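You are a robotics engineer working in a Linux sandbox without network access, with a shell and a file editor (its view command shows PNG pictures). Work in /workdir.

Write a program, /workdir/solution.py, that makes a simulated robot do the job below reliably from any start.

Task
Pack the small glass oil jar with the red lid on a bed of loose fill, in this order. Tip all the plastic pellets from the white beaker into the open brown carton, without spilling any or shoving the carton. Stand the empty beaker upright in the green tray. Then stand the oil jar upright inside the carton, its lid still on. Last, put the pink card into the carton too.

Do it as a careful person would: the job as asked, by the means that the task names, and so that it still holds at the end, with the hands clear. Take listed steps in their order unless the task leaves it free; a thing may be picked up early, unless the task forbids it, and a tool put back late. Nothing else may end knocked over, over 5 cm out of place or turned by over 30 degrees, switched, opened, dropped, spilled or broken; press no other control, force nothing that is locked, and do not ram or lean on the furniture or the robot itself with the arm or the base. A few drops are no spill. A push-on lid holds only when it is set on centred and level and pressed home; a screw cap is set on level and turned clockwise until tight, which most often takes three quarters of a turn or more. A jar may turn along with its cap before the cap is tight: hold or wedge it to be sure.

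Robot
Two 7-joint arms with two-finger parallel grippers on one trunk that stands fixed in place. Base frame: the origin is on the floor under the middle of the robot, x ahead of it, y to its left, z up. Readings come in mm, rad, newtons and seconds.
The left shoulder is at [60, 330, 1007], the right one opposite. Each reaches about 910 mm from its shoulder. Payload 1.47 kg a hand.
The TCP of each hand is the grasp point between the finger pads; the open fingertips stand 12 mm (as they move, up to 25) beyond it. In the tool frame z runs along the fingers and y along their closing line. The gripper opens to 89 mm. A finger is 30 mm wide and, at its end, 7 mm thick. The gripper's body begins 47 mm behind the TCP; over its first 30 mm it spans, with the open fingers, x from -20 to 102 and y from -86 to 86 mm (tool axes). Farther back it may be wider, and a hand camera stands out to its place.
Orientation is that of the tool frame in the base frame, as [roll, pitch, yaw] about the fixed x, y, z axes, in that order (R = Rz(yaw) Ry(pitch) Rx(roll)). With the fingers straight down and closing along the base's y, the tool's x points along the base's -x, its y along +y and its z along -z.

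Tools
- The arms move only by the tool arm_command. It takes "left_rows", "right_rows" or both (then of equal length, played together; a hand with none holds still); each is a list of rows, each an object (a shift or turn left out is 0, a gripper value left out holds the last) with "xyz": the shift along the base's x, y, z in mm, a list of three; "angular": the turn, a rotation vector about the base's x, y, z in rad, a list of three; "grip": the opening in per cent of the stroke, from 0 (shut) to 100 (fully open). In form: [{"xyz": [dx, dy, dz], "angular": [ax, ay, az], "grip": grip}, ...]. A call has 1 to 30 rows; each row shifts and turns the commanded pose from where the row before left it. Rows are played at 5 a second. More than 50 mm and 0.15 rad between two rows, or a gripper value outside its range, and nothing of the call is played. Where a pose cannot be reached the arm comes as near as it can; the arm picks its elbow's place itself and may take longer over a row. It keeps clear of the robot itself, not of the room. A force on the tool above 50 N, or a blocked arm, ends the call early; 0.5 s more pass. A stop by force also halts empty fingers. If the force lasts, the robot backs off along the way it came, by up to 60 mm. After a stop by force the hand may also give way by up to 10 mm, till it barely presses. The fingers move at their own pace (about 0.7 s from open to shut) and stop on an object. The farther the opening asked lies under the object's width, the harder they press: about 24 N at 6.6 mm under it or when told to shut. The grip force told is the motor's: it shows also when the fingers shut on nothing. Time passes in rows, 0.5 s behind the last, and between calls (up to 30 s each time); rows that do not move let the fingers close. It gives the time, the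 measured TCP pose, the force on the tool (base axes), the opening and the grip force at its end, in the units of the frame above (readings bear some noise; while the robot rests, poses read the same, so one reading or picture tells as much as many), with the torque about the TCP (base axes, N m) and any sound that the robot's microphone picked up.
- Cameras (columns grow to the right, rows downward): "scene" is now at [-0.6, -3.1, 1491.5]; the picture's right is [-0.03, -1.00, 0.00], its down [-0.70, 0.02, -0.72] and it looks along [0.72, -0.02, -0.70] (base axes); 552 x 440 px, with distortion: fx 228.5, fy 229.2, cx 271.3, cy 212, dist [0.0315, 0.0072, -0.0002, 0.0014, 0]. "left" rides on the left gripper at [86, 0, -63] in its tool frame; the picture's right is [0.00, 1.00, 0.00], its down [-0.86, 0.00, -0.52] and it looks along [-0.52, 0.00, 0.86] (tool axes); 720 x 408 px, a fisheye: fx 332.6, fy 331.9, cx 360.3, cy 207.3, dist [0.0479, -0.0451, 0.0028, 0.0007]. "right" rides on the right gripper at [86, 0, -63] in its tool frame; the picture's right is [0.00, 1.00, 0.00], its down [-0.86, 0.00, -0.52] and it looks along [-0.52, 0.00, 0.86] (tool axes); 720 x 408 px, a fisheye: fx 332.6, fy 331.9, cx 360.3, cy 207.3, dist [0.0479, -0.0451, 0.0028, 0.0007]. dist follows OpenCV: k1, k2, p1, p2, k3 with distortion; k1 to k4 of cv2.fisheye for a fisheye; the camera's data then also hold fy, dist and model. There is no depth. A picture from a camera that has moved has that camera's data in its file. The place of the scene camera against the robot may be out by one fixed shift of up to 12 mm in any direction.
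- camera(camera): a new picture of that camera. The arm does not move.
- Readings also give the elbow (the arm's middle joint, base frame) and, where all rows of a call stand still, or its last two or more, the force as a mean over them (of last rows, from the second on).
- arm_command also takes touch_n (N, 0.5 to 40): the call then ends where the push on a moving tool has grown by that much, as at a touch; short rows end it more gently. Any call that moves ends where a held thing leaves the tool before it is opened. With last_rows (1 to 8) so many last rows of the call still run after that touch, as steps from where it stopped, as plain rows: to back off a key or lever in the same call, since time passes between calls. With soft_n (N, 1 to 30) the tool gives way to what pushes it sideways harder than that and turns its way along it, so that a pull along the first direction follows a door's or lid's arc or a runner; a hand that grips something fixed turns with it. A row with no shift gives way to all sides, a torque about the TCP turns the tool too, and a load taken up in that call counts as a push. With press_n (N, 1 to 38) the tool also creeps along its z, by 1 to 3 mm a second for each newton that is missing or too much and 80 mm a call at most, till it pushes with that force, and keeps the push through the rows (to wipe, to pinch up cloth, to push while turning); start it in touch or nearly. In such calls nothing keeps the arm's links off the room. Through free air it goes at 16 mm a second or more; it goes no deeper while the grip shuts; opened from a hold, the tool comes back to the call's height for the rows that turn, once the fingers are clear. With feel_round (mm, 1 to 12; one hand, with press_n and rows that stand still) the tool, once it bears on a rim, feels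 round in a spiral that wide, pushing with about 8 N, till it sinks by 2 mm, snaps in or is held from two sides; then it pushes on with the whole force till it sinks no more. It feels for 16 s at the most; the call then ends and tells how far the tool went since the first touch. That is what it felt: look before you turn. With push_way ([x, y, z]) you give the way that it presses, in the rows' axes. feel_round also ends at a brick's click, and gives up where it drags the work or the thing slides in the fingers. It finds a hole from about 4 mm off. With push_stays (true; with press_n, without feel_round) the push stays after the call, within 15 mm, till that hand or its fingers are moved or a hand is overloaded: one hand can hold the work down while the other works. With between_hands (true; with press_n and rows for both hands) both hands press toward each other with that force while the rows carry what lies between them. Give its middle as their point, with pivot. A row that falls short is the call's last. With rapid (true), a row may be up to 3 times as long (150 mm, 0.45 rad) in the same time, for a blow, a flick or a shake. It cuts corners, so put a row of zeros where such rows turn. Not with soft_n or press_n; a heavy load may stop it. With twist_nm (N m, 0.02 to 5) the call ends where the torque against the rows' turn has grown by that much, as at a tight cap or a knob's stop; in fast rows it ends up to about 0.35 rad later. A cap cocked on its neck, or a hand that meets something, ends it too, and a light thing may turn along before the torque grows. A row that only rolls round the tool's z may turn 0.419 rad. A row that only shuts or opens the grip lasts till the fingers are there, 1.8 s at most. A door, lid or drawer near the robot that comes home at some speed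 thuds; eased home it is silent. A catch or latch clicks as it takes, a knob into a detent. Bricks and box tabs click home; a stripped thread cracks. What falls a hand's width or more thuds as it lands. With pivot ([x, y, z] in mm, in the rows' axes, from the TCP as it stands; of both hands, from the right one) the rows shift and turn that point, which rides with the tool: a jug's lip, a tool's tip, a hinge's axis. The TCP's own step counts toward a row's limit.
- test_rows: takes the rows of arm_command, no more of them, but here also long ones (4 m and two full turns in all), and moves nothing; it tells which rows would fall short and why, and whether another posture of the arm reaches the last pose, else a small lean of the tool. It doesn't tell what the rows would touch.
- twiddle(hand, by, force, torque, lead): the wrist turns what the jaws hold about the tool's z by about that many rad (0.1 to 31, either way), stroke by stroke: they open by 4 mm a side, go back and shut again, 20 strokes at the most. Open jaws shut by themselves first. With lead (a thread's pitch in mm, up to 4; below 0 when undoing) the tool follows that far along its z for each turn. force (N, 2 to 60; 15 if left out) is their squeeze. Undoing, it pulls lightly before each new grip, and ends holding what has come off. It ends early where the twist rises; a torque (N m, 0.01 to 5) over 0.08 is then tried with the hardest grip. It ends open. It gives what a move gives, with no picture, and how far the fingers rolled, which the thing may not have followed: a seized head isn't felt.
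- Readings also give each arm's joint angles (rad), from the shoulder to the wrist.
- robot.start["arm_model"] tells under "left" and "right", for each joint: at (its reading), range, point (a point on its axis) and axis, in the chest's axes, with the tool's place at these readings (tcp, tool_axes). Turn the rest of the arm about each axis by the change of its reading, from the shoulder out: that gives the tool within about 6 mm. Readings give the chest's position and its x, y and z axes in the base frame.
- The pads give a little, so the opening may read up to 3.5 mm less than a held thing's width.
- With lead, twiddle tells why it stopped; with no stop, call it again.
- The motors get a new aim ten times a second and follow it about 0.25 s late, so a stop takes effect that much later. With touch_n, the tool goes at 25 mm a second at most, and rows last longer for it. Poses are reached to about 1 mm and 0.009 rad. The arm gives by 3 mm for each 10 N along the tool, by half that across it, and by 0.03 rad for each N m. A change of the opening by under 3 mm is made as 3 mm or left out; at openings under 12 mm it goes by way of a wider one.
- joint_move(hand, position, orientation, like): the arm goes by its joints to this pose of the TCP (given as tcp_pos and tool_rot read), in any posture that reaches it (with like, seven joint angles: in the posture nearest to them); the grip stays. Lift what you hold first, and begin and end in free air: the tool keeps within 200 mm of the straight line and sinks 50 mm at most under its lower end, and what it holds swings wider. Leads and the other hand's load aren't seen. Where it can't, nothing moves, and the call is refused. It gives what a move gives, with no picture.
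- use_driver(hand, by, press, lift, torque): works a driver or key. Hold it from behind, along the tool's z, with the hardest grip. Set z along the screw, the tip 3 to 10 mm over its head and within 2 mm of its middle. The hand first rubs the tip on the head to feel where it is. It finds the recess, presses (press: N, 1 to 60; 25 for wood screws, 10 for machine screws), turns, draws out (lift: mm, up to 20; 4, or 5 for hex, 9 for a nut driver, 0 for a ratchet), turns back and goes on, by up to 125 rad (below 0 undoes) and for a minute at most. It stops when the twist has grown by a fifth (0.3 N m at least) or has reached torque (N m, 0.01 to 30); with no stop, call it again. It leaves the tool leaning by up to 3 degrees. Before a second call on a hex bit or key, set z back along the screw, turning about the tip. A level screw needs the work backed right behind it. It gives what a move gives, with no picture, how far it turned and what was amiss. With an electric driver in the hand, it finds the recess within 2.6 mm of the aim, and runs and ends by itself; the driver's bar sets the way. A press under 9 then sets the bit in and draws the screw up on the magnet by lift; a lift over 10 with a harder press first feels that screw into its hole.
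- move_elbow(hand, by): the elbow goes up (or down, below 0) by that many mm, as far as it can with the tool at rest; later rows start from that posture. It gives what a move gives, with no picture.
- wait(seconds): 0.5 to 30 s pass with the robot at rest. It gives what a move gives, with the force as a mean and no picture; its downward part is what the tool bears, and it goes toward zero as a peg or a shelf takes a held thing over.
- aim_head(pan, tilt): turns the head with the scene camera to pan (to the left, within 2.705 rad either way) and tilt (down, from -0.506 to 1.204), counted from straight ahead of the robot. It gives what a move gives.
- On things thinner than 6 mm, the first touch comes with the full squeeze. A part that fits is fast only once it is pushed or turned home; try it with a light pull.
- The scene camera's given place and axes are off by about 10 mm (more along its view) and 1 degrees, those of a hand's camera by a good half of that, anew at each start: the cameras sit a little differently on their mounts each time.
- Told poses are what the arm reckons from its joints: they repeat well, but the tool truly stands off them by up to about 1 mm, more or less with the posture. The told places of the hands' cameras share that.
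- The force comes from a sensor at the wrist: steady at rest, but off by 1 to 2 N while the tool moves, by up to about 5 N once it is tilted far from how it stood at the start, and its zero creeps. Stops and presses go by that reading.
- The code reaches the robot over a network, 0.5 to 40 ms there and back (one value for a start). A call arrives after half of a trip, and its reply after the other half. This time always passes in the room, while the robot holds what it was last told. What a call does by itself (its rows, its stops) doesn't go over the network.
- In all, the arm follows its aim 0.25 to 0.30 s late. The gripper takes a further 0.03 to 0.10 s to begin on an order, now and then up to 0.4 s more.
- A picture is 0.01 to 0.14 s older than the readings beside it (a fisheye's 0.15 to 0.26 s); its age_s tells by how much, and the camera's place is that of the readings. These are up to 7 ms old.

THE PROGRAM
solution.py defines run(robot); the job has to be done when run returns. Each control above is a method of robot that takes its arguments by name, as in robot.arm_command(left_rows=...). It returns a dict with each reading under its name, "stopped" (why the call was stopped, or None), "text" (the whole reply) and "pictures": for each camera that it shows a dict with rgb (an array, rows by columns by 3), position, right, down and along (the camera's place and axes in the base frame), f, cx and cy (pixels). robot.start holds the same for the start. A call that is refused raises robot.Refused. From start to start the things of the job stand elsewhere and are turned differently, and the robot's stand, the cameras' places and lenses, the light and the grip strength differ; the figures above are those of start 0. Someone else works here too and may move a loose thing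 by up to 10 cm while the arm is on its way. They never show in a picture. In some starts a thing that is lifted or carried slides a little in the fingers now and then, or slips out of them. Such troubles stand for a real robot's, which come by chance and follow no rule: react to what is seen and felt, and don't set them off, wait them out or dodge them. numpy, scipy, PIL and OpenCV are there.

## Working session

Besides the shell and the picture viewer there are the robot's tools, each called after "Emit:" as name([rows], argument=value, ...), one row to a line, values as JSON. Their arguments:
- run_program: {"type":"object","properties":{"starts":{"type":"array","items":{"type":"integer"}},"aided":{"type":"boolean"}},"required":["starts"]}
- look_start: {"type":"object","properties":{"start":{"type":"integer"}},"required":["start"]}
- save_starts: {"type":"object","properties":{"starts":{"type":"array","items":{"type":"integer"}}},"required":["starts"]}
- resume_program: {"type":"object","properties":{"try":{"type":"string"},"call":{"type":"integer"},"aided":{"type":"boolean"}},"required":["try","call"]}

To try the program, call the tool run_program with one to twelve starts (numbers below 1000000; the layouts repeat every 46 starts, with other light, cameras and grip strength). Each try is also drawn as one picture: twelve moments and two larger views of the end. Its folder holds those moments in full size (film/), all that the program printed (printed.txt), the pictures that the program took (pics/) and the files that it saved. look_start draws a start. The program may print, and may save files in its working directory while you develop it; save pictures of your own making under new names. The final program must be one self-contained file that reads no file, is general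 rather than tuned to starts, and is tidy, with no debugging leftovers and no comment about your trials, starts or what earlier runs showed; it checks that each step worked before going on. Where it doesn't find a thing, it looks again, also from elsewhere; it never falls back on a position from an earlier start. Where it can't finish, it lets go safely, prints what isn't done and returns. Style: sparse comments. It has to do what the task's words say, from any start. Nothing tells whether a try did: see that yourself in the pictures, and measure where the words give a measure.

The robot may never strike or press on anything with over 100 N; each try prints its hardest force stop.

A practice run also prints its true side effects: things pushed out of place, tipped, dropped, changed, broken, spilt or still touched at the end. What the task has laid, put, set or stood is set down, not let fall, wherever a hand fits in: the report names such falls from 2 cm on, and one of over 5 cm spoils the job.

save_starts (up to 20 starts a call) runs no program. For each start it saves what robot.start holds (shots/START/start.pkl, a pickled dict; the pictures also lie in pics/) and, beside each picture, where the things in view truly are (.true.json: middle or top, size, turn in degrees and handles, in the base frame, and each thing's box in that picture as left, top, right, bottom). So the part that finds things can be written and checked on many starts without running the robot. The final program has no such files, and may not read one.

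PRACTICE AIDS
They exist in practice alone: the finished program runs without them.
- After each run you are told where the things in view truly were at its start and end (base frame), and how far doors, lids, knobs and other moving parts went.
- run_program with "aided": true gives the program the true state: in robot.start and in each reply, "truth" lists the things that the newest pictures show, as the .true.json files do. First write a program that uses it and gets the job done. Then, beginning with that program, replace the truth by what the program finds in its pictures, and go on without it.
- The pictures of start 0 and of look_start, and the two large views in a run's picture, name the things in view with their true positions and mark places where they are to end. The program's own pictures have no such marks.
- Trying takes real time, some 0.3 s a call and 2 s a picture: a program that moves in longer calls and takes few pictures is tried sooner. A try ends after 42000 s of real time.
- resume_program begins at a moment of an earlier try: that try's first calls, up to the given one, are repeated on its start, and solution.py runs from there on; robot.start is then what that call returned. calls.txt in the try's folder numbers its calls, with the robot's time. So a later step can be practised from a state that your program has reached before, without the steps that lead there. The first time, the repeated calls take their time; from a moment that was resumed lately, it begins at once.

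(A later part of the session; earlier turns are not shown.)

Emit:
resume_program(try="056_start150", call=108)

```text
start 150: the program ran to its end; ended at 180 s after 0 calls; force stops 0; side effects: none; picture: runs/057_start150/film.png
truly, at the start (base frame, mm): pellet beaker middle [735.0, -124.0, 785.0], turned -147.0 degrees; packing carton middle [451.0, 74.0, 780.0], turned -124.0 degrees; tray middle [799.0, -304.0, 737.0], turned -135.0 degrees; oil jar middle [715.0, 285.0, 782.0], turned -69.0 degrees; lot card middle [617.0, -192.0, 721.0], turned 155.0 degrees
truly, at the end (base frame, mm): pellet beaker middle [776.0, -336.0, 789.0], turned -160.0 degrees; packing carton middle [451.0, 74.0, 780.0], turned -124.0 degrees; tray middle [799.0, -304.0, 737.0], turned -135.0 degrees; oil jar middle [489.0, 133.0, 798.0], turned -67.0 degrees; lot card middle [617.0, -192.0, 721.0], turned 155.0 degrees; lid middle [489.0, 133.0, 864.0], turned -67.0 degrees
stopped None
text t: 180.3
left_tcp_pos: [353.1, 300.7, 1145.1]
left_tool_rot: [3.14, -0.009, 1.974]
left_force: [-0.8, -0.1, 0.1]
left_ft_torque: [0.01, -0.12, -0.01]
left_gripper_width: 76.0
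left_grasp_force: 0.1
left_joint angles: [-0.733, -0.703, 0.496, 2.03, 0.309, 1.744, 1.686]
left_elbow: [-38.0, 208.2, 1259.9]
right_tcp_pos: [513.3, -243.9, 1017.5]
right_tool_rot: [2.736, -0.405, 2.557]
right_force: [0.0, -0.2, -0.3]
right_ft_torque: [0.02, 0.01, -0.01]
right_gripper_width: 88.7
right_grasp_force: 0.1
right_joint angles: [-2.154, -1.361, 1.059, 1.84, 1.573, 2.478, 3.061]
right_elbow: [253.1, -120.2, 1093.0]
right hand out of reach, approached as far as the arm can: row 19 (row 19: joint 7 at its end (1 is at the shoulder); short by 10.0 mm and 0.087 rad)
right joints allow a turn about the tool's z of: [0.0, -6.109]
chest position: [0.0, 0.1, 1007.0]
chest axes: [[1.0, 0.0001, 0.0], [-0.0001, 1.0, 0.0001], [0.0, -0.0001, 1.0]]
head pan, tilt: [-0.22, 0.895]
t 180.3
left_tcp_pos [353.1, 300.7, 1145.1]
left_tool_rot [3.14, -0.009, 1.974]
left_force [-0.8, -0.1, 0.1]
left_ft_torque [0.01, -0.12, -0.01]
left_gripper_width 76.0
left_grasp_force 0.1
left_joint angles [-0.733, -0.703, 0.496, 2.03, 0.309, 1.744, 1.686]
left_elbow [-38.0, 208.2, 1259.9]
right_tcp_pos [513.3, -243.9, 1017.5]
right_tool_rot [2.736, -0.405, 2.557]
right_force [0.0, -0.2, -0.3]
right_ft_torque [0.02, 0.01, -0.01]
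right_gripper_width 88.7
right_grasp_force 0.1
right_joint angles [-2.154, -1.361, 1.059, 1.84, 1.573, 2.478, 3.061]
right_elbow [253.1, -120.2, 1093.0]
right hand out of reach, approached as far as the arm can row 19 (row 19: joint 7 at its end (1 is at the shoulder); short by 10.0 mm and 0.087 rad)
right joints allow a turn about the tool's z of [0.0, -6.109]
chest position [0.0, 0.1, 1007.0]
chest axes [[1.0, 0.0001, 0.0], [-0.0001, 1.0, 0.0001], [0.0, -0.0001, 1.0]]
head pan, tilt [-0.22, 0.895]
```

```bash
cd /workdir; cp dev/sol_055.py solution.py; md5sum solution.py runs/056_start150/solution.py
```

```text
0b949e26432082dfe9fc0e7afce7a9ac  solution.py
0b949e26432082dfe9fc0e7afce7a9ac  runs/056_start150/solution.py
```

View /workdir/dev/m0.png

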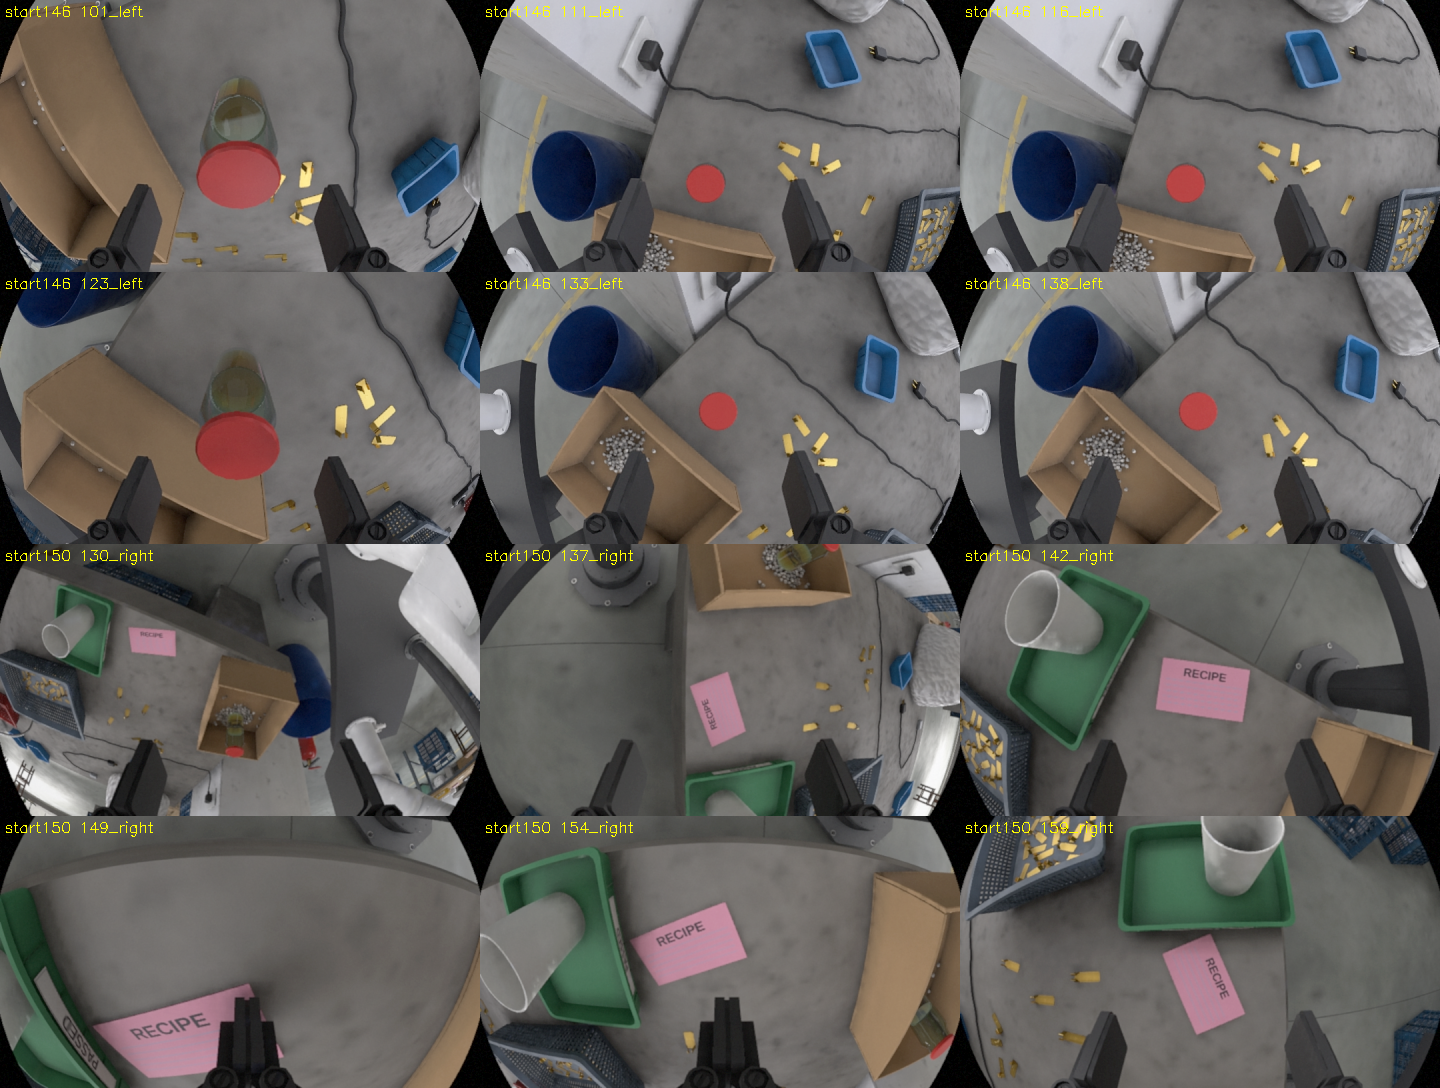

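View /workdir/dev/m1.png

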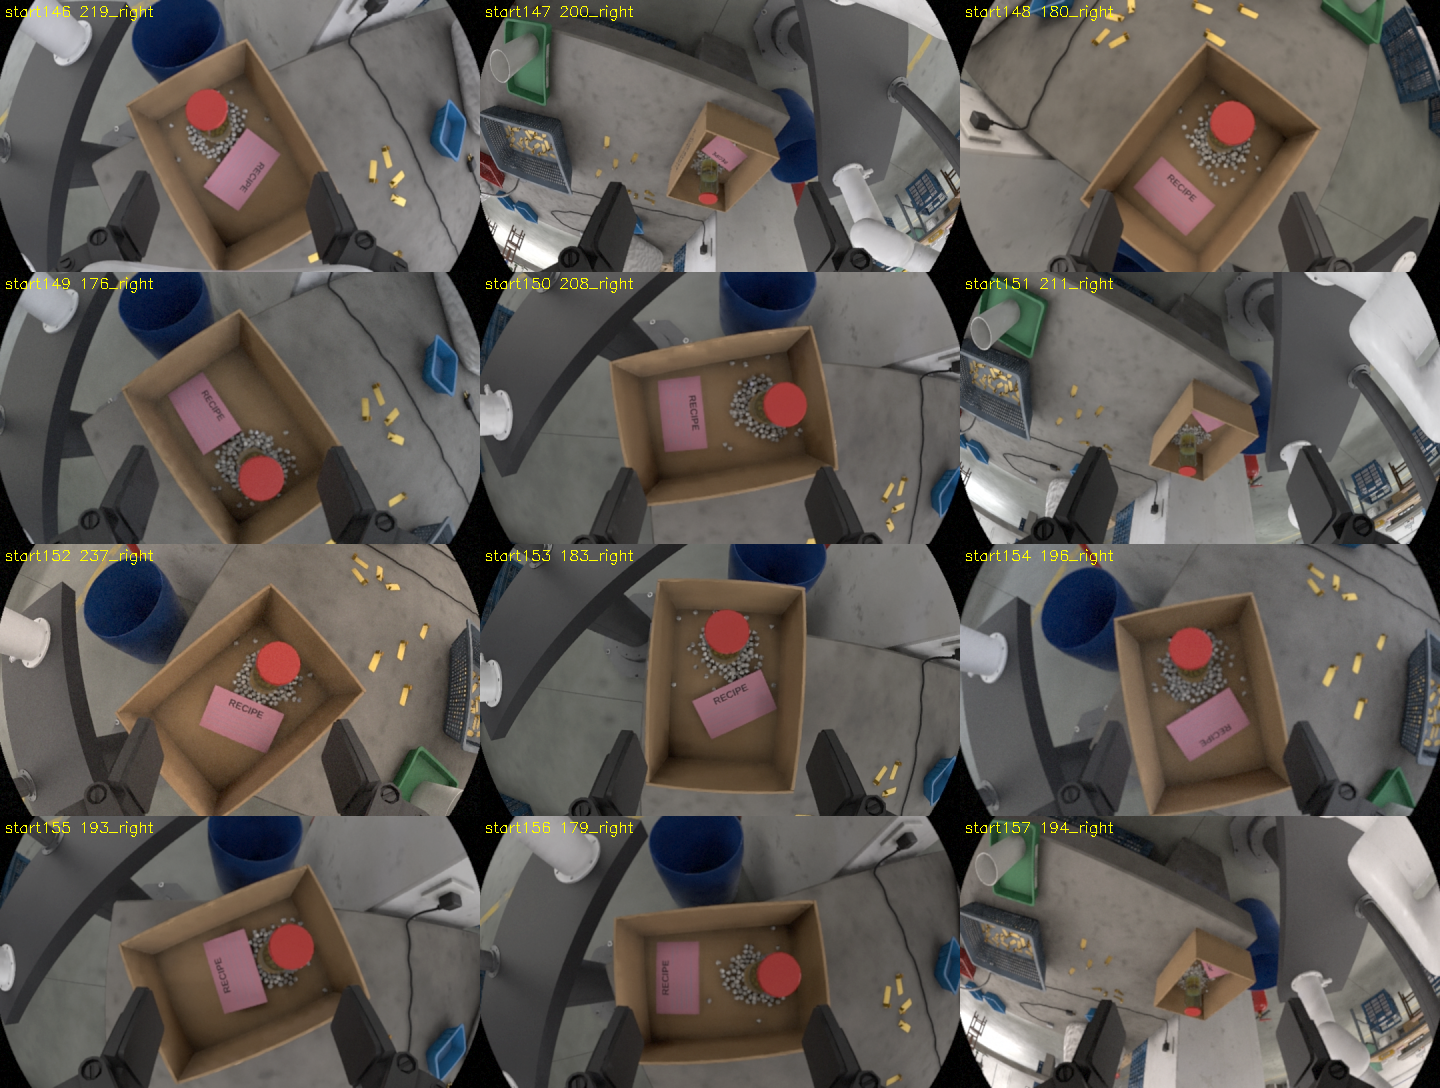

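Emit:
run_program(starts=[158,159,161,162,163,164,165,166,168,169,170])

```text
start 158: the program ran to its end; ended at 342 s after 199 calls; force stops 0; side effects: none; picture: runs/058_start158/film.png
truly, at the start (base frame, mm): pellet beaker middle [604.0, 50.0, 785.0], turned 116.0 degrees; packing carton middle [417.0, 151.0, 780.0], turned 42.0 degrees; tray middle [814.0, -341.0, 737.0], turned 139.0 degrees; oil jar middle [783.0, 354.0, 782.0], turned -163.0 degrees; lot card middle [549.0, -131.0, 721.0], turned -132.0 degrees
truly, at the end (base frame, mm): pellet beaker middle [817.0, -336.0, 789.0], turned 51.0 degrees; packing carton middle [417.0, 151.0, 780.0], turned 42.0 degrees; tray middle [814.0, -341.0, 737.0], turned 139.0 degrees; oil jar middle [456.0, 196.0, 798.0], turned -134.0 degrees; lot card middle [414.0, 126.0, 734.0], turned 158.0 degrees; lid middle [456.0, 196.0, 864.0], turned -134.0 degrees
While putting the card into the carton: the jaws missed the card.
Done.

start 159: the program ran to its end; ended at 269 s after 155 calls; force stops 0; side effects: none; picture: runs/058_start159/film.png
truly, at the start (base frame, mm): pellet beaker middle [714.0, -92.0, 785.0], turned -135.0 degrees; packing carton middle [539.0, 128.0, 780.0], turned -120.0 degrees; tray middle [835.0, -312.0, 737.0], turned 142.0 degrees; oil jar middle [716.0, 348.0, 782.0], turned 150.0 degrees; lot card middle [634.0, -206.0, 721.0], turned 82.0 degrees
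truly, at the end (base frame, mm): pellet beaker middle [839.0, -306.0, 789.0], turned -169.0 degrees; packing carton middle [539.0, 128.0, 780.0], turned -120.0 degrees; tray middle [835.0, -312.0, 737.0], turned 142.0 degrees; oil jar middle [567.0, 191.0, 798.0], turned 74.0 degrees; lot card middle [509.0, 121.0, 733.0], turned 130.0 degrees; lid middle [567.0, 191.0, 864.0], turned 74.0 degrees
Done.

start 161: the program ran to its end; ended at 266 s after 150 calls; force stops 0; side effects: none; picture: runs/058_start161/film.png
truly, at the start (base frame, mm): pellet beaker middle [630.0, -173.0, 785.0], turned 151.0 degrees; packing carton middle [535.0, 183.0, 780.0], turned -121.0 degrees; tray middle [799.0, -233.0, 737.0], turned -135.0 degrees; oil jar middle [761.0, 306.0, 782.0], turned 140.0 degrees; lot card middle [544.0, -49.0, 721.0], turned -135.0 degrees
truly, at the end (base frame, mm): pellet beaker middle [805.0, -238.0, 789.0], turned 153.0 degrees; packing carton middle [535.0, 183.0, 780.0], turned -121.0 degrees; tray middle [799.0, -233.0, 737.0], turned -135.0 degrees; oil jar middle [575.0, 234.0, 798.0], turned 131.0 degrees; lot card middle [500.0, 166.0, 733.0], turned -66.0 degrees; lid middle [575.0, 235.0, 865.0], turned 131.0 degrees
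Done.

start 162: the program ran to its end; ended at 291 s after 170 calls; force stops 0; side effects: none; picture: runs/058_start162/film.png
truly, at the start (base frame, mm): pellet beaker middle [589.0, -223.0, 785.0], turned -13.0 degrees; packing carton middle [535.0, 126.0, 780.0], turned -39.0 degrees; tray middle [780.0, -409.0, 737.0], turned 138.0 degrees; oil jar middle [643.0, 263.0, 782.0], turned -75.0 degrees; lot card middle [421.0, -87.0, 721.0], turned 105.0 degrees
truly, at the end (base frame, mm): pellet beaker middle [785.0, -407.0, 789.0], turned -64.0 degrees; packing carton middle [535.0, 126.0, 780.0], turned -39.0 degrees; tray middle [780.0, -409.0, 737.0], turned 138.0 degrees; oil jar middle [585.0, 92.0, 798.0], turned -50.0 degrees; lot card middle [457.0, 140.0, 731.0], turned 139.0 degrees; lid middle [584.0, 92.0, 864.0], turned -50.0 degrees; work lamp plug middle [641.0, 490.0, 860.0], turned 45.0 degrees
While putting the card into the carton: the card was moved.
Done.

start 163: the program ran to its end; ended at 264 s after 160 calls; force stops 0; side effects: none; picture: runs/058_start163/film.png
truly, at the start (base frame, mm): pellet beaker middle [697.0, -94.0, 785.0], turned -105.0 degrees; packing carton middle [433.0, 125.0, 780.0], turned -108.0 degrees; tray middle [764.0, -269.0, 737.0], turned -135.0 degrees; oil jar middle [601.0, 344.0, 782.0], turned -59.0 degrees; lot card middle [569.0, -166.0, 721.0], turned 161.0 degrees; lid middle [601.0, 344.0, 849.0], turned -59.0 degrees
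truly, at the end (base frame, mm): pellet beaker middle [740.0, -298.0, 789.0], turned -107.0 degrees; packing carton middle [433.0, 125.0, 780.0], turned -108.0 degrees; tray middle [764.0, -269.0, 737.0], turned -135.0 degrees; oil jar middle [453.0, 188.0, 798.0], turned -82.0 degrees; lot card middle [400.0, 55.0, 726.0], turned -19.0 degrees; lid middle [454.0, 189.0, 865.0], turned -82.0 degrees
Done.

start 164: the program ran to its end; ended at 268 s after 152 calls; force stops 0; side effects: none; picture: runs/058_start164/film.png
truly, at the start (base frame, mm): pellet beaker middle [653.0, 4.0, 785.0], turned -74.0 degrees; packing carton middle [474.0, 163.0, 780.0], turned -149.0 degrees; tray middle [759.0, -308.0, 737.0], turned 133.0 degrees; oil jar middle [630.0, 359.0, 782.0], turned 159.0 degrees; lot card middle [551.0, -115.0, 721.0], turned -136.0 degrees
truly, at the end (base frame, mm): pellet beaker middle [765.0, -303.0, 789.0], turned -107.0 degrees; packing carton middle [474.0, 163.0, 780.0], turned -149.0 degrees; tray middle [759.0, -308.0, 737.0], turned 133.0 degrees; oil jar middle [534.0, 205.0, 798.0], turned 140.0 degrees; lot card middle [440.0, 168.0, 732.0], turned -98.0 degrees; lid middle [533.0, 204.0, 865.0], turned 140.0 degrees
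Done.

start 165: the program ran to its end; ended at 257 s after 151 calls; force stops 0; side effects: none; picture: runs/058_start165/film.png
truly, at the start (base frame, mm): pellet beaker middle [754.0, -250.0, 785.0], turned -37.0 degrees; packing carton middle [631.0, 162.0, 780.0], turned -127.0 degrees; tray middle [865.0, -397.0, 737.0], turned -137.0 degrees; oil jar middle [697.0, 412.0, 782.0], turned -20.0 degrees; lot card middle [467.0, -45.0, 721.0], turned 30.0 degrees
truly, at the end (base frame, mm): pellet beaker middle [868.0, -399.0, 789.0], turned -44.0 degrees; packing carton middle [631.0, 162.0, 780.0], turned -127.0 degrees; tray middle [865.0, -397.0, 737.0], turned -137.0 degrees; oil jar middle [672.0, 220.0, 798.0], turned -37.0 degrees; lot card middle [632.0, 125.0, 734.0], turned -17.0 degrees; lid middle [672.0, 221.0, 865.0], turned -37.0 degrees
Done.

start 166: the program ran to its end; ended at 286 s after 167 calls; force stops 0; side effects: none; picture: runs/058_start166/film.png
truly, at the start (base frame, mm): pellet beaker middle [715.0, -190.0, 785.0], turned 49.0 degrees; packing carton middle [497.0, 141.0, 780.0], turned 29.0 degrees; tray middle [849.0, -421.0, 737.0], turned -36.0 degrees; oil jar middle [701.0, 335.0, 782.0], turned 118.0 degrees; lot card middle [594.0, -48.0, 721.0], turned 52.0 degrees
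truly, at the end (base frame, mm): pellet beaker middle [854.0, -420.0, 789.0], turned 5.0 degrees; packing carton middle [497.0, 141.0, 780.0], turned 29.0 degrees; tray middle [849.0, -421.0, 737.0], turned -36.0 degrees; oil jar middle [549.0, 178.0, 798.0], turned 85.0 degrees; lot card middle [501.0, 123.0, 737.0], turned -45.0 degrees; lid middle [550.0, 179.0, 865.0], turned 85.0 degrees
Done.

start 168: the program ran to its end; ended at 277 s after 164 calls; force stops 0; side effects: none; picture: runs/058_start168/film.png
truly, at the start (base frame, mm): pellet beaker middle [681.0, -81.0, 785.0], turned -160.0 degrees; packing carton middle [554.0, 238.0, 780.0], turned 33.0 degrees; tray middle [777.0, -298.0, 737.0], turned -29.0 degrees; oil jar middle [754.0, 352.0, 782.0], turned -6.0 degrees; lot card middle [543.0, -116.0, 721.0], turned 131.0 degrees
truly, at the end (base frame, mm): pellet beaker middle [783.0, -294.0, 789.0], turned 176.0 degrees; packing carton middle [554.0, 238.0, 780.0], turned 33.0 degrees; tray middle [777.0, -298.0, 737.0], turned -29.0 degrees; oil jar middle [606.0, 277.0, 798.0], turned 19.0 degrees; lot card middle [531.0, 236.0, 733.0], turned 118.0 degrees; lid middle [606.0, 277.0, 865.0], turned 19.0 degrees; work lamp plug middle [677.0, 525.0, 860.0], turned 45.0 degrees
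Done.

start 169: the program ran to its end; ended at 273 s after 155 calls; force stops 0; side effects: none; picture: runs/058_start169/film.png
truly, at the start (base frame, mm): pellet beaker middle [675.0, -10.0, 785.0], turned -113.0 degrees; packing carton middle [455.0, 162.0, 780.0], turned -148.0 degrees; tray middle [831.0, -330.0, 737.0], turned -49.0 degrees; oil jar middle [762.0, 332.0, 782.0], turned 133.0 degrees; lot card middle [551.0, -91.0, 721.0], turned -146.0 degrees
truly, at the end (base frame, mm): pellet beaker middle [834.0, -328.0, 789.0], turned -161.0 degrees; packing carton middle [455.0, 162.0, 780.0], turned -148.0 degrees; tray middle [831.0, -330.0, 737.0], turned -49.0 degrees; oil jar middle [503.0, 193.0, 798.0], turned 146.0 degrees; lot card middle [425.0, 168.0, 732.0], turned -83.0 degrees; lid middle [504.0, 192.0, 865.0], turned 146.0 degrees
Done.

start 170: the program ran to its end; ended at 271 s after 156 calls; force stops 0; side effects: none; picture: runs/058_start170/film.png
truly, at the start (base frame, mm): pellet beaker middle [599.0, -67.0, 785.0], turned 38.0 degrees; packing carton middle [426.0, 30.0, 780.0], turned 45.0 degrees; tray middle [724.0, -296.0, 737.0], turned 145.0 degrees; oil jar middle [605.0, 375.0, 782.0], turned 42.0 degrees; lot card middle [518.0, -160.0, 721.0], turned 43.0 degrees
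truly, at the end (base frame, mm): pellet beaker middle [725.0, -295.0, 789.0], turned 10.0 degrees; packing carton middle [426.0, 30.0, 780.0], turned 45.0 degrees; tray middle [724.0, -296.0, 737.0], turned 145.0 degrees; oil jar middle [467.0, 79.0, 798.0], turned 21.0 degrees; lot card middle [390.0, -32.0, 730.0], turned -137.0 degrees; lid middle [466.0, 79.0, 864.0], turned 21.0 degrees
Done.
```

Emit:
run_program(starts=[171,172,173,174,175,176,177,178,179,180,181])

```text
start 171: the program ran to its end; ended at 282 s after 156 calls; force stops 0; side effects: none; picture: runs/059_start171/film.png
truly, at the start (base frame, mm): pellet beaker middle [615.0, -18.0, 785.0], turned -118.0 degrees; packing carton middle [430.0, 64.0, 780.0], turned 41.0 degrees; tray middle [711.0, -236.0, 737.0], turned 145.0 degrees; oil jar middle [518.0, 335.0, 782.0], turned -137.0 degrees; lot card middle [509.0, -85.0, 721.0], turned -135.0 degrees; lid middle [518.0, 335.0, 849.0], turned -137.0 degrees
truly, at the end (base frame, mm): pellet beaker middle [711.0, -232.0, 789.0], turned -126.0 degrees; packing carton middle [430.0, 64.0, 780.0], turned 41.0 degrees; tray middle [711.0, -236.0, 737.0], turned 145.0 degrees; oil jar middle [469.0, 102.0, 798.0], turned -166.0 degrees; lot card middle [384.0, 54.0, 732.0], turned -91.0 degrees; lid middle [469.0, 101.0, 864.0], turned -166.0 degrees
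Done.

start 172: the program ran to its end; ended at 270 s after 158 calls; force stops 0; side effects: none; picture: runs/059_start172/film.png
truly, at the start (base frame, mm): pellet beaker middle [652.0, -177.0, 785.0], turned -36.0 degrees; packing carton middle [514.0, 190.0, 780.0], turned 146.0 degrees; tray middle [793.0, -383.0, 737.0], turned 135.0 degrees; oil jar middle [699.0, 401.0, 782.0], turned -37.0 degrees; lot card middle [455.0, -78.0, 721.0], turned 147.0 degrees
truly, at the end (base frame, mm): pellet beaker middle [796.0, -384.0, 789.0], turned -70.0 degrees; packing carton middle [514.0, 190.0, 780.0], turned 146.0 degrees; tray middle [793.0, -383.0, 737.0], turned 135.0 degrees; oil jar middle [553.0, 159.0, 798.0], turned -64.0 degrees; lot card middle [452.0, 244.0, 726.0], turned -129.0 degrees; lid middle [553.0, 160.0, 864.0], turned -64.0 degrees
Done.

start 173: the program ran to its end; ended at 291 s after 172 calls; force stops 0; side effects: none; picture: runs/059_start173/film.png
truly, at the start (base frame, mm): pellet beaker middle [655.0, -141.0, 785.0], turned -151.0 degrees; packing carton middle [492.0, 141.0, 780.0], turned -129.0 degrees; tray middle [865.0, -326.0, 737.0], turned -63.0 degrees; oil jar middle [703.0, 274.0, 782.0], turned 45.0 degrees; lot card middle [602.0, -30.0, 721.0], turned -142.0 degrees
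truly, at the end (base frame, mm): pellet beaker middle [870.0, -328.0, 789.0], turned 151.0 degrees; packing carton middle [492.0, 141.0, 780.0], turned -129.0 degrees; tray middle [865.0, -326.0, 737.0], turned -63.0 degrees; oil jar middle [528.0, 199.0, 798.0], turned 34.0 degrees; lot card middle [506.0, 119.0, 735.0], turned 155.0 degrees; lid middle [529.0, 200.0, 864.0], turned 34.0 degrees
While putting the card into the carton: the card is not where it was.
Done.

start 174: the program ran to its end; ended at 270 s after 164 calls; force stops 0; side effects: none; picture: runs/059_start174/film.png
truly, at the start (base frame, mm): pellet beaker middle [624.0, -21.0, 785.0], turned -131.0 degrees; packing carton middle [466.0, 125.0, 780.0], turned -52.0 degrees; tray middle [736.0, -347.0, 737.0], turned 131.0 degrees; oil jar middle [653.0, 270.0, 782.0], turned 40.0 degrees; lot card middle [549.0, -219.0, 721.0], turned -27.0 degrees
truly, at the end (base frame, mm): pellet beaker middle [740.0, -343.0, 789.0], turned 172.0 degrees; packing carton middle [466.0, 125.0, 780.0], turned -52.0 degrees; tray middle [736.0, -347.0, 737.0], turned 131.0 degrees; oil jar middle [419.0, 180.0, 798.0], turned -52.0 degrees; lot card middle [482.0, 112.0, 731.0], turned 44.0 degrees; lid middle [419.0, 180.0, 865.0], turned -52.0 degrees; work lamp plug middle [641.0, 490.0, 860.0], turned 45.0 degrees
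Done.

start 175: the program ran to its end; ended at 305 s after 184 calls; force stops 0; side effects: none; picture: runs/059_start175/film.png
truly, at the start (base frame, mm): pellet beaker middle [699.0, -170.0, 785.0], turned -172.0 degrees; packing carton middle [435.0, 49.0, 780.0], turned -128.0 degrees; tray middle [861.0, -457.0, 737.0], turned 124.0 degrees; oil jar middle [598.0, 265.0, 782.0], turned 108.0 degrees; lot card middle [523.0, -199.0, 721.0], turned 150.0 degrees; lid middle [598.0, 265.0, 849.0], turned 108.0 degrees
truly, at the end (base frame, mm): pellet beaker middle [862.0, -455.0, 789.0], turned 140.0 degrees; packing carton middle [435.0, 49.0, 780.0], turned -128.0 degrees; tray middle [861.0, -457.0, 737.0], turned 124.0 degrees; oil jar middle [470.0, 98.0, 798.0], turned 70.0 degrees; lot card middle [394.0, -2.0, 726.0], turned -43.0 degrees; lid middle [470.0, 98.0, 864.0], turned 70.0 degrees
While putting the card into the carton: the card was moved.
Done.

start 176: the program ran to its end; ended at 258 s after 157 calls; force stops 0; side effects: none; picture: runs/059_start176/film.png
truly, at the start (base frame, mm): pellet beaker middle [673.0, -83.0, 785.0], turned 106.0 degrees; packing carton middle [480.0, 127.0, 780.0], turned -124.0 degrees; tray middle [827.0, -332.0, 737.0], turned -37.0 degrees; oil jar middle [600.0, 296.0, 782.0], turned 30.0 degrees; lot card middle [577.0, -189.0, 721.0], turned -68.0 degrees; lid middle [600.0, 296.0, 849.0], turned 30.0 degrees
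truly, at the end (base frame, mm): pellet beaker middle [831.0, -332.0, 789.0], turned 60.0 degrees; packing carton middle [480.0, 127.0, 780.0], turned -124.0 degrees; tray middle [827.0, -332.0, 737.0], turned -37.0 degrees; oil jar middle [514.0, 176.0, 798.0], turned 14.0 degrees; lot card middle [449.0, 50.0, 726.0], turned 151.0 degrees; lid middle [514.0, 176.0, 864.0], turned 14.0 degrees
Done.

start 177: the program ran to its end; ended at 277 s after 162 calls; force stops 0; side effects: none; picture: runs/059_start177/film.png
truly, at the start (base frame, mm): pellet beaker middle [458.0, -7.0, 785.0], turned -128.0 degrees; packing carton middle [556.0, 183.0, 780.0], turned 124.0 degrees; tray middle [839.0, -338.0, 737.0], turned 121.0 degrees; oil jar middle [660.0, 430.0, 782.0], turned 43.0 degrees; lot card middle [648.0, -177.0, 721.0], turned -39.0 degrees
truly, at the end (base frame, mm): pellet beaker middle [846.0, -334.0, 789.0], turned 177.0 degrees; packing carton middle [556.0, 183.0, 780.0], turned 124.0 degrees; tray middle [839.0, -338.0, 737.0], turned 121.0 degrees; oil jar middle [594.0, 131.0, 798.0], turned -92.0 degrees; lot card middle [527.0, 248.0, 726.0], turned 31.0 degrees; lid middle [594.0, 132.0, 864.0], turned -92.0 degrees
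Done.

start 178: the program ran to its end; ended at 261 s after 152 calls; force stops 0; side effects: oil jar tipped; oil jar was dropped, not set down; picture: runs/059_start178/film.png
truly, at the start (base frame, mm): pellet beaker middle [651.0, -191.0, 785.0], turned -99.0 degrees; packing carton middle [566.0, 165.0, 780.0], turned 152.0 degrees; tray middle [844.0, -372.0, 737.0], turned -14.0 degrees; oil jar middle [756.0, 270.0, 782.0], turned -101.0 degrees; lot card middle [445.0, 3.0, 721.0], turned 146.0 degrees
truly, at the end (base frame, mm): pellet beaker middle [844.0, -387.0, 789.0], turned -139.0 degrees; packing carton middle [566.0, 165.0, 780.0], turned 152.0 degrees; tray middle [844.0, -373.0, 737.0], turned -14.0 degrees; oil jar middle [830.0, 319.0, 748.0], turned -50.0 degrees; lot card middle [445.0, 3.0, 721.0], turned 146.0 degrees
While standing the jar in the carton: stopped in row 6 (left hand): the held thing left the tool; the commanded pose is now the measured one.
While standing the jar in the carton: stopped in row 8 (left hand): the held thing left the tool; the commanded pose is now the measured one.
While standing the jar in the carton: the fallen jar is out of reach.
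While standing the jar in the carton: the fallen jar is out of reach.
While standing the jar in the carton: the fallen jar is out of reach.
While standing the jar in the carton: the fallen jar is out of reach.
While standing the jar in the carton: the fallen jar is out of reach.
Not done: standing the jar in the carton; putting the card into the carton; making the last check.

start 179: the program ran to its end; ended at 289 s after 175 calls; force stops 0; side effects: none; picture: runs/059_start179/film.png
truly, at the start (base frame, mm): pellet beaker middle [625.0, -167.0, 785.0], turned 65.0 degrees; packing carton middle [576.0, 238.0, 780.0], turned 161.0 degrees; tray middle [805.0, -263.0, 737.0], turned 136.0 degrees; oil jar middle [689.0, 459.0, 782.0], turned 172.0 degrees; lot card middle [418.0, 39.0, 721.0], turned 155.0 degrees
truly, at the end (base frame, mm): pellet beaker middle [808.0, -260.0, 789.0], turned 24.0 degrees; packing carton middle [576.0, 238.0, 780.0], turned 161.0 degrees; tray middle [805.0, -263.0, 737.0], turned 136.0 degrees; oil jar middle [624.0, 225.0, 798.0], turned 84.0 degrees; lot card middle [505.0, 279.0, 731.0], turned -113.0 degrees; lid middle [624.0, 224.0, 864.0], turned 84.0 degrees
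Done.

start 180: the program ran to its end; ended at 352 s after 206 calls; force stops 0; side effects: none; picture: runs/059_start180/film.png
truly, at the start (base frame, mm): pellet beaker middle [577.0, -170.0, 785.0], turned 56.0 degrees; packing carton middle [444.0, 125.0, 780.0], turned -35.0 degrees; tray middle [699.0, -348.0, 737.0], turned 130.0 degrees; oil jar middle [595.0, 270.0, 782.0], turned -27.0 degrees; lot card middle [474.0, -120.0, 721.0], turned -135.0 degrees; lid middle [595.0, 270.0, 849.0], turned -27.0 degrees
truly, at the end (base frame, mm): pellet beaker middle [701.0, -346.0, 789.0], turned 42.0 degrees; packing carton middle [444.0, 125.0, 780.0], turned -35.0 degrees; tray middle [699.0, -348.0, 737.0], turned 130.0 degrees; oil jar middle [492.0, 89.0, 798.0], turned -50.0 degrees; lot card middle [372.0, 145.0, 731.0], turned -34.0 degrees; lid middle [492.0, 89.0, 864.0], turned -50.0 degrees; work lamp plug middle [641.0, 490.0, 860.0], turned 45.0 degrees
While putting the card into the carton: the jaws missed the card.
Done.

start 181: the program ran to its end; ended at 274 s after 171 calls; force stops 0; side effects: none; picture: runs/059_start181/film.png
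truly, at the start (base frame, mm): pellet beaker middle [637.0, -42.0, 785.0], turned 180.0 degrees; packing carton middle [496.0, 192.0, 780.0], turned -49.0 degrees; tray middle [766.0, -295.0, 737.0], turned -17.0 degrees; oil jar middle [656.0, 250.0, 782.0], turned -60.0 degrees; lot card middle [576.0, -165.0, 721.0], turned -35.0 degrees; lid middle [656.0, 250.0, 849.0], turned -60.0 degrees
truly, at the end (base frame, mm): pellet beaker middle [767.0, -293.0, 789.0], turned 146.0 degrees; packing carton middle [496.0, 192.0, 780.0], turned -49.0 degrees; tray middle [766.0, -295.0, 737.0], turned -17.0 degrees; oil jar middle [536.0, 152.0, 798.0], turned -111.0 degrees; lot card middle [454.0, 266.0, 726.0], turned 37.0 degrees; lid middle [535.0, 151.0, 864.0], turned -111.0 degrees
Done.
```

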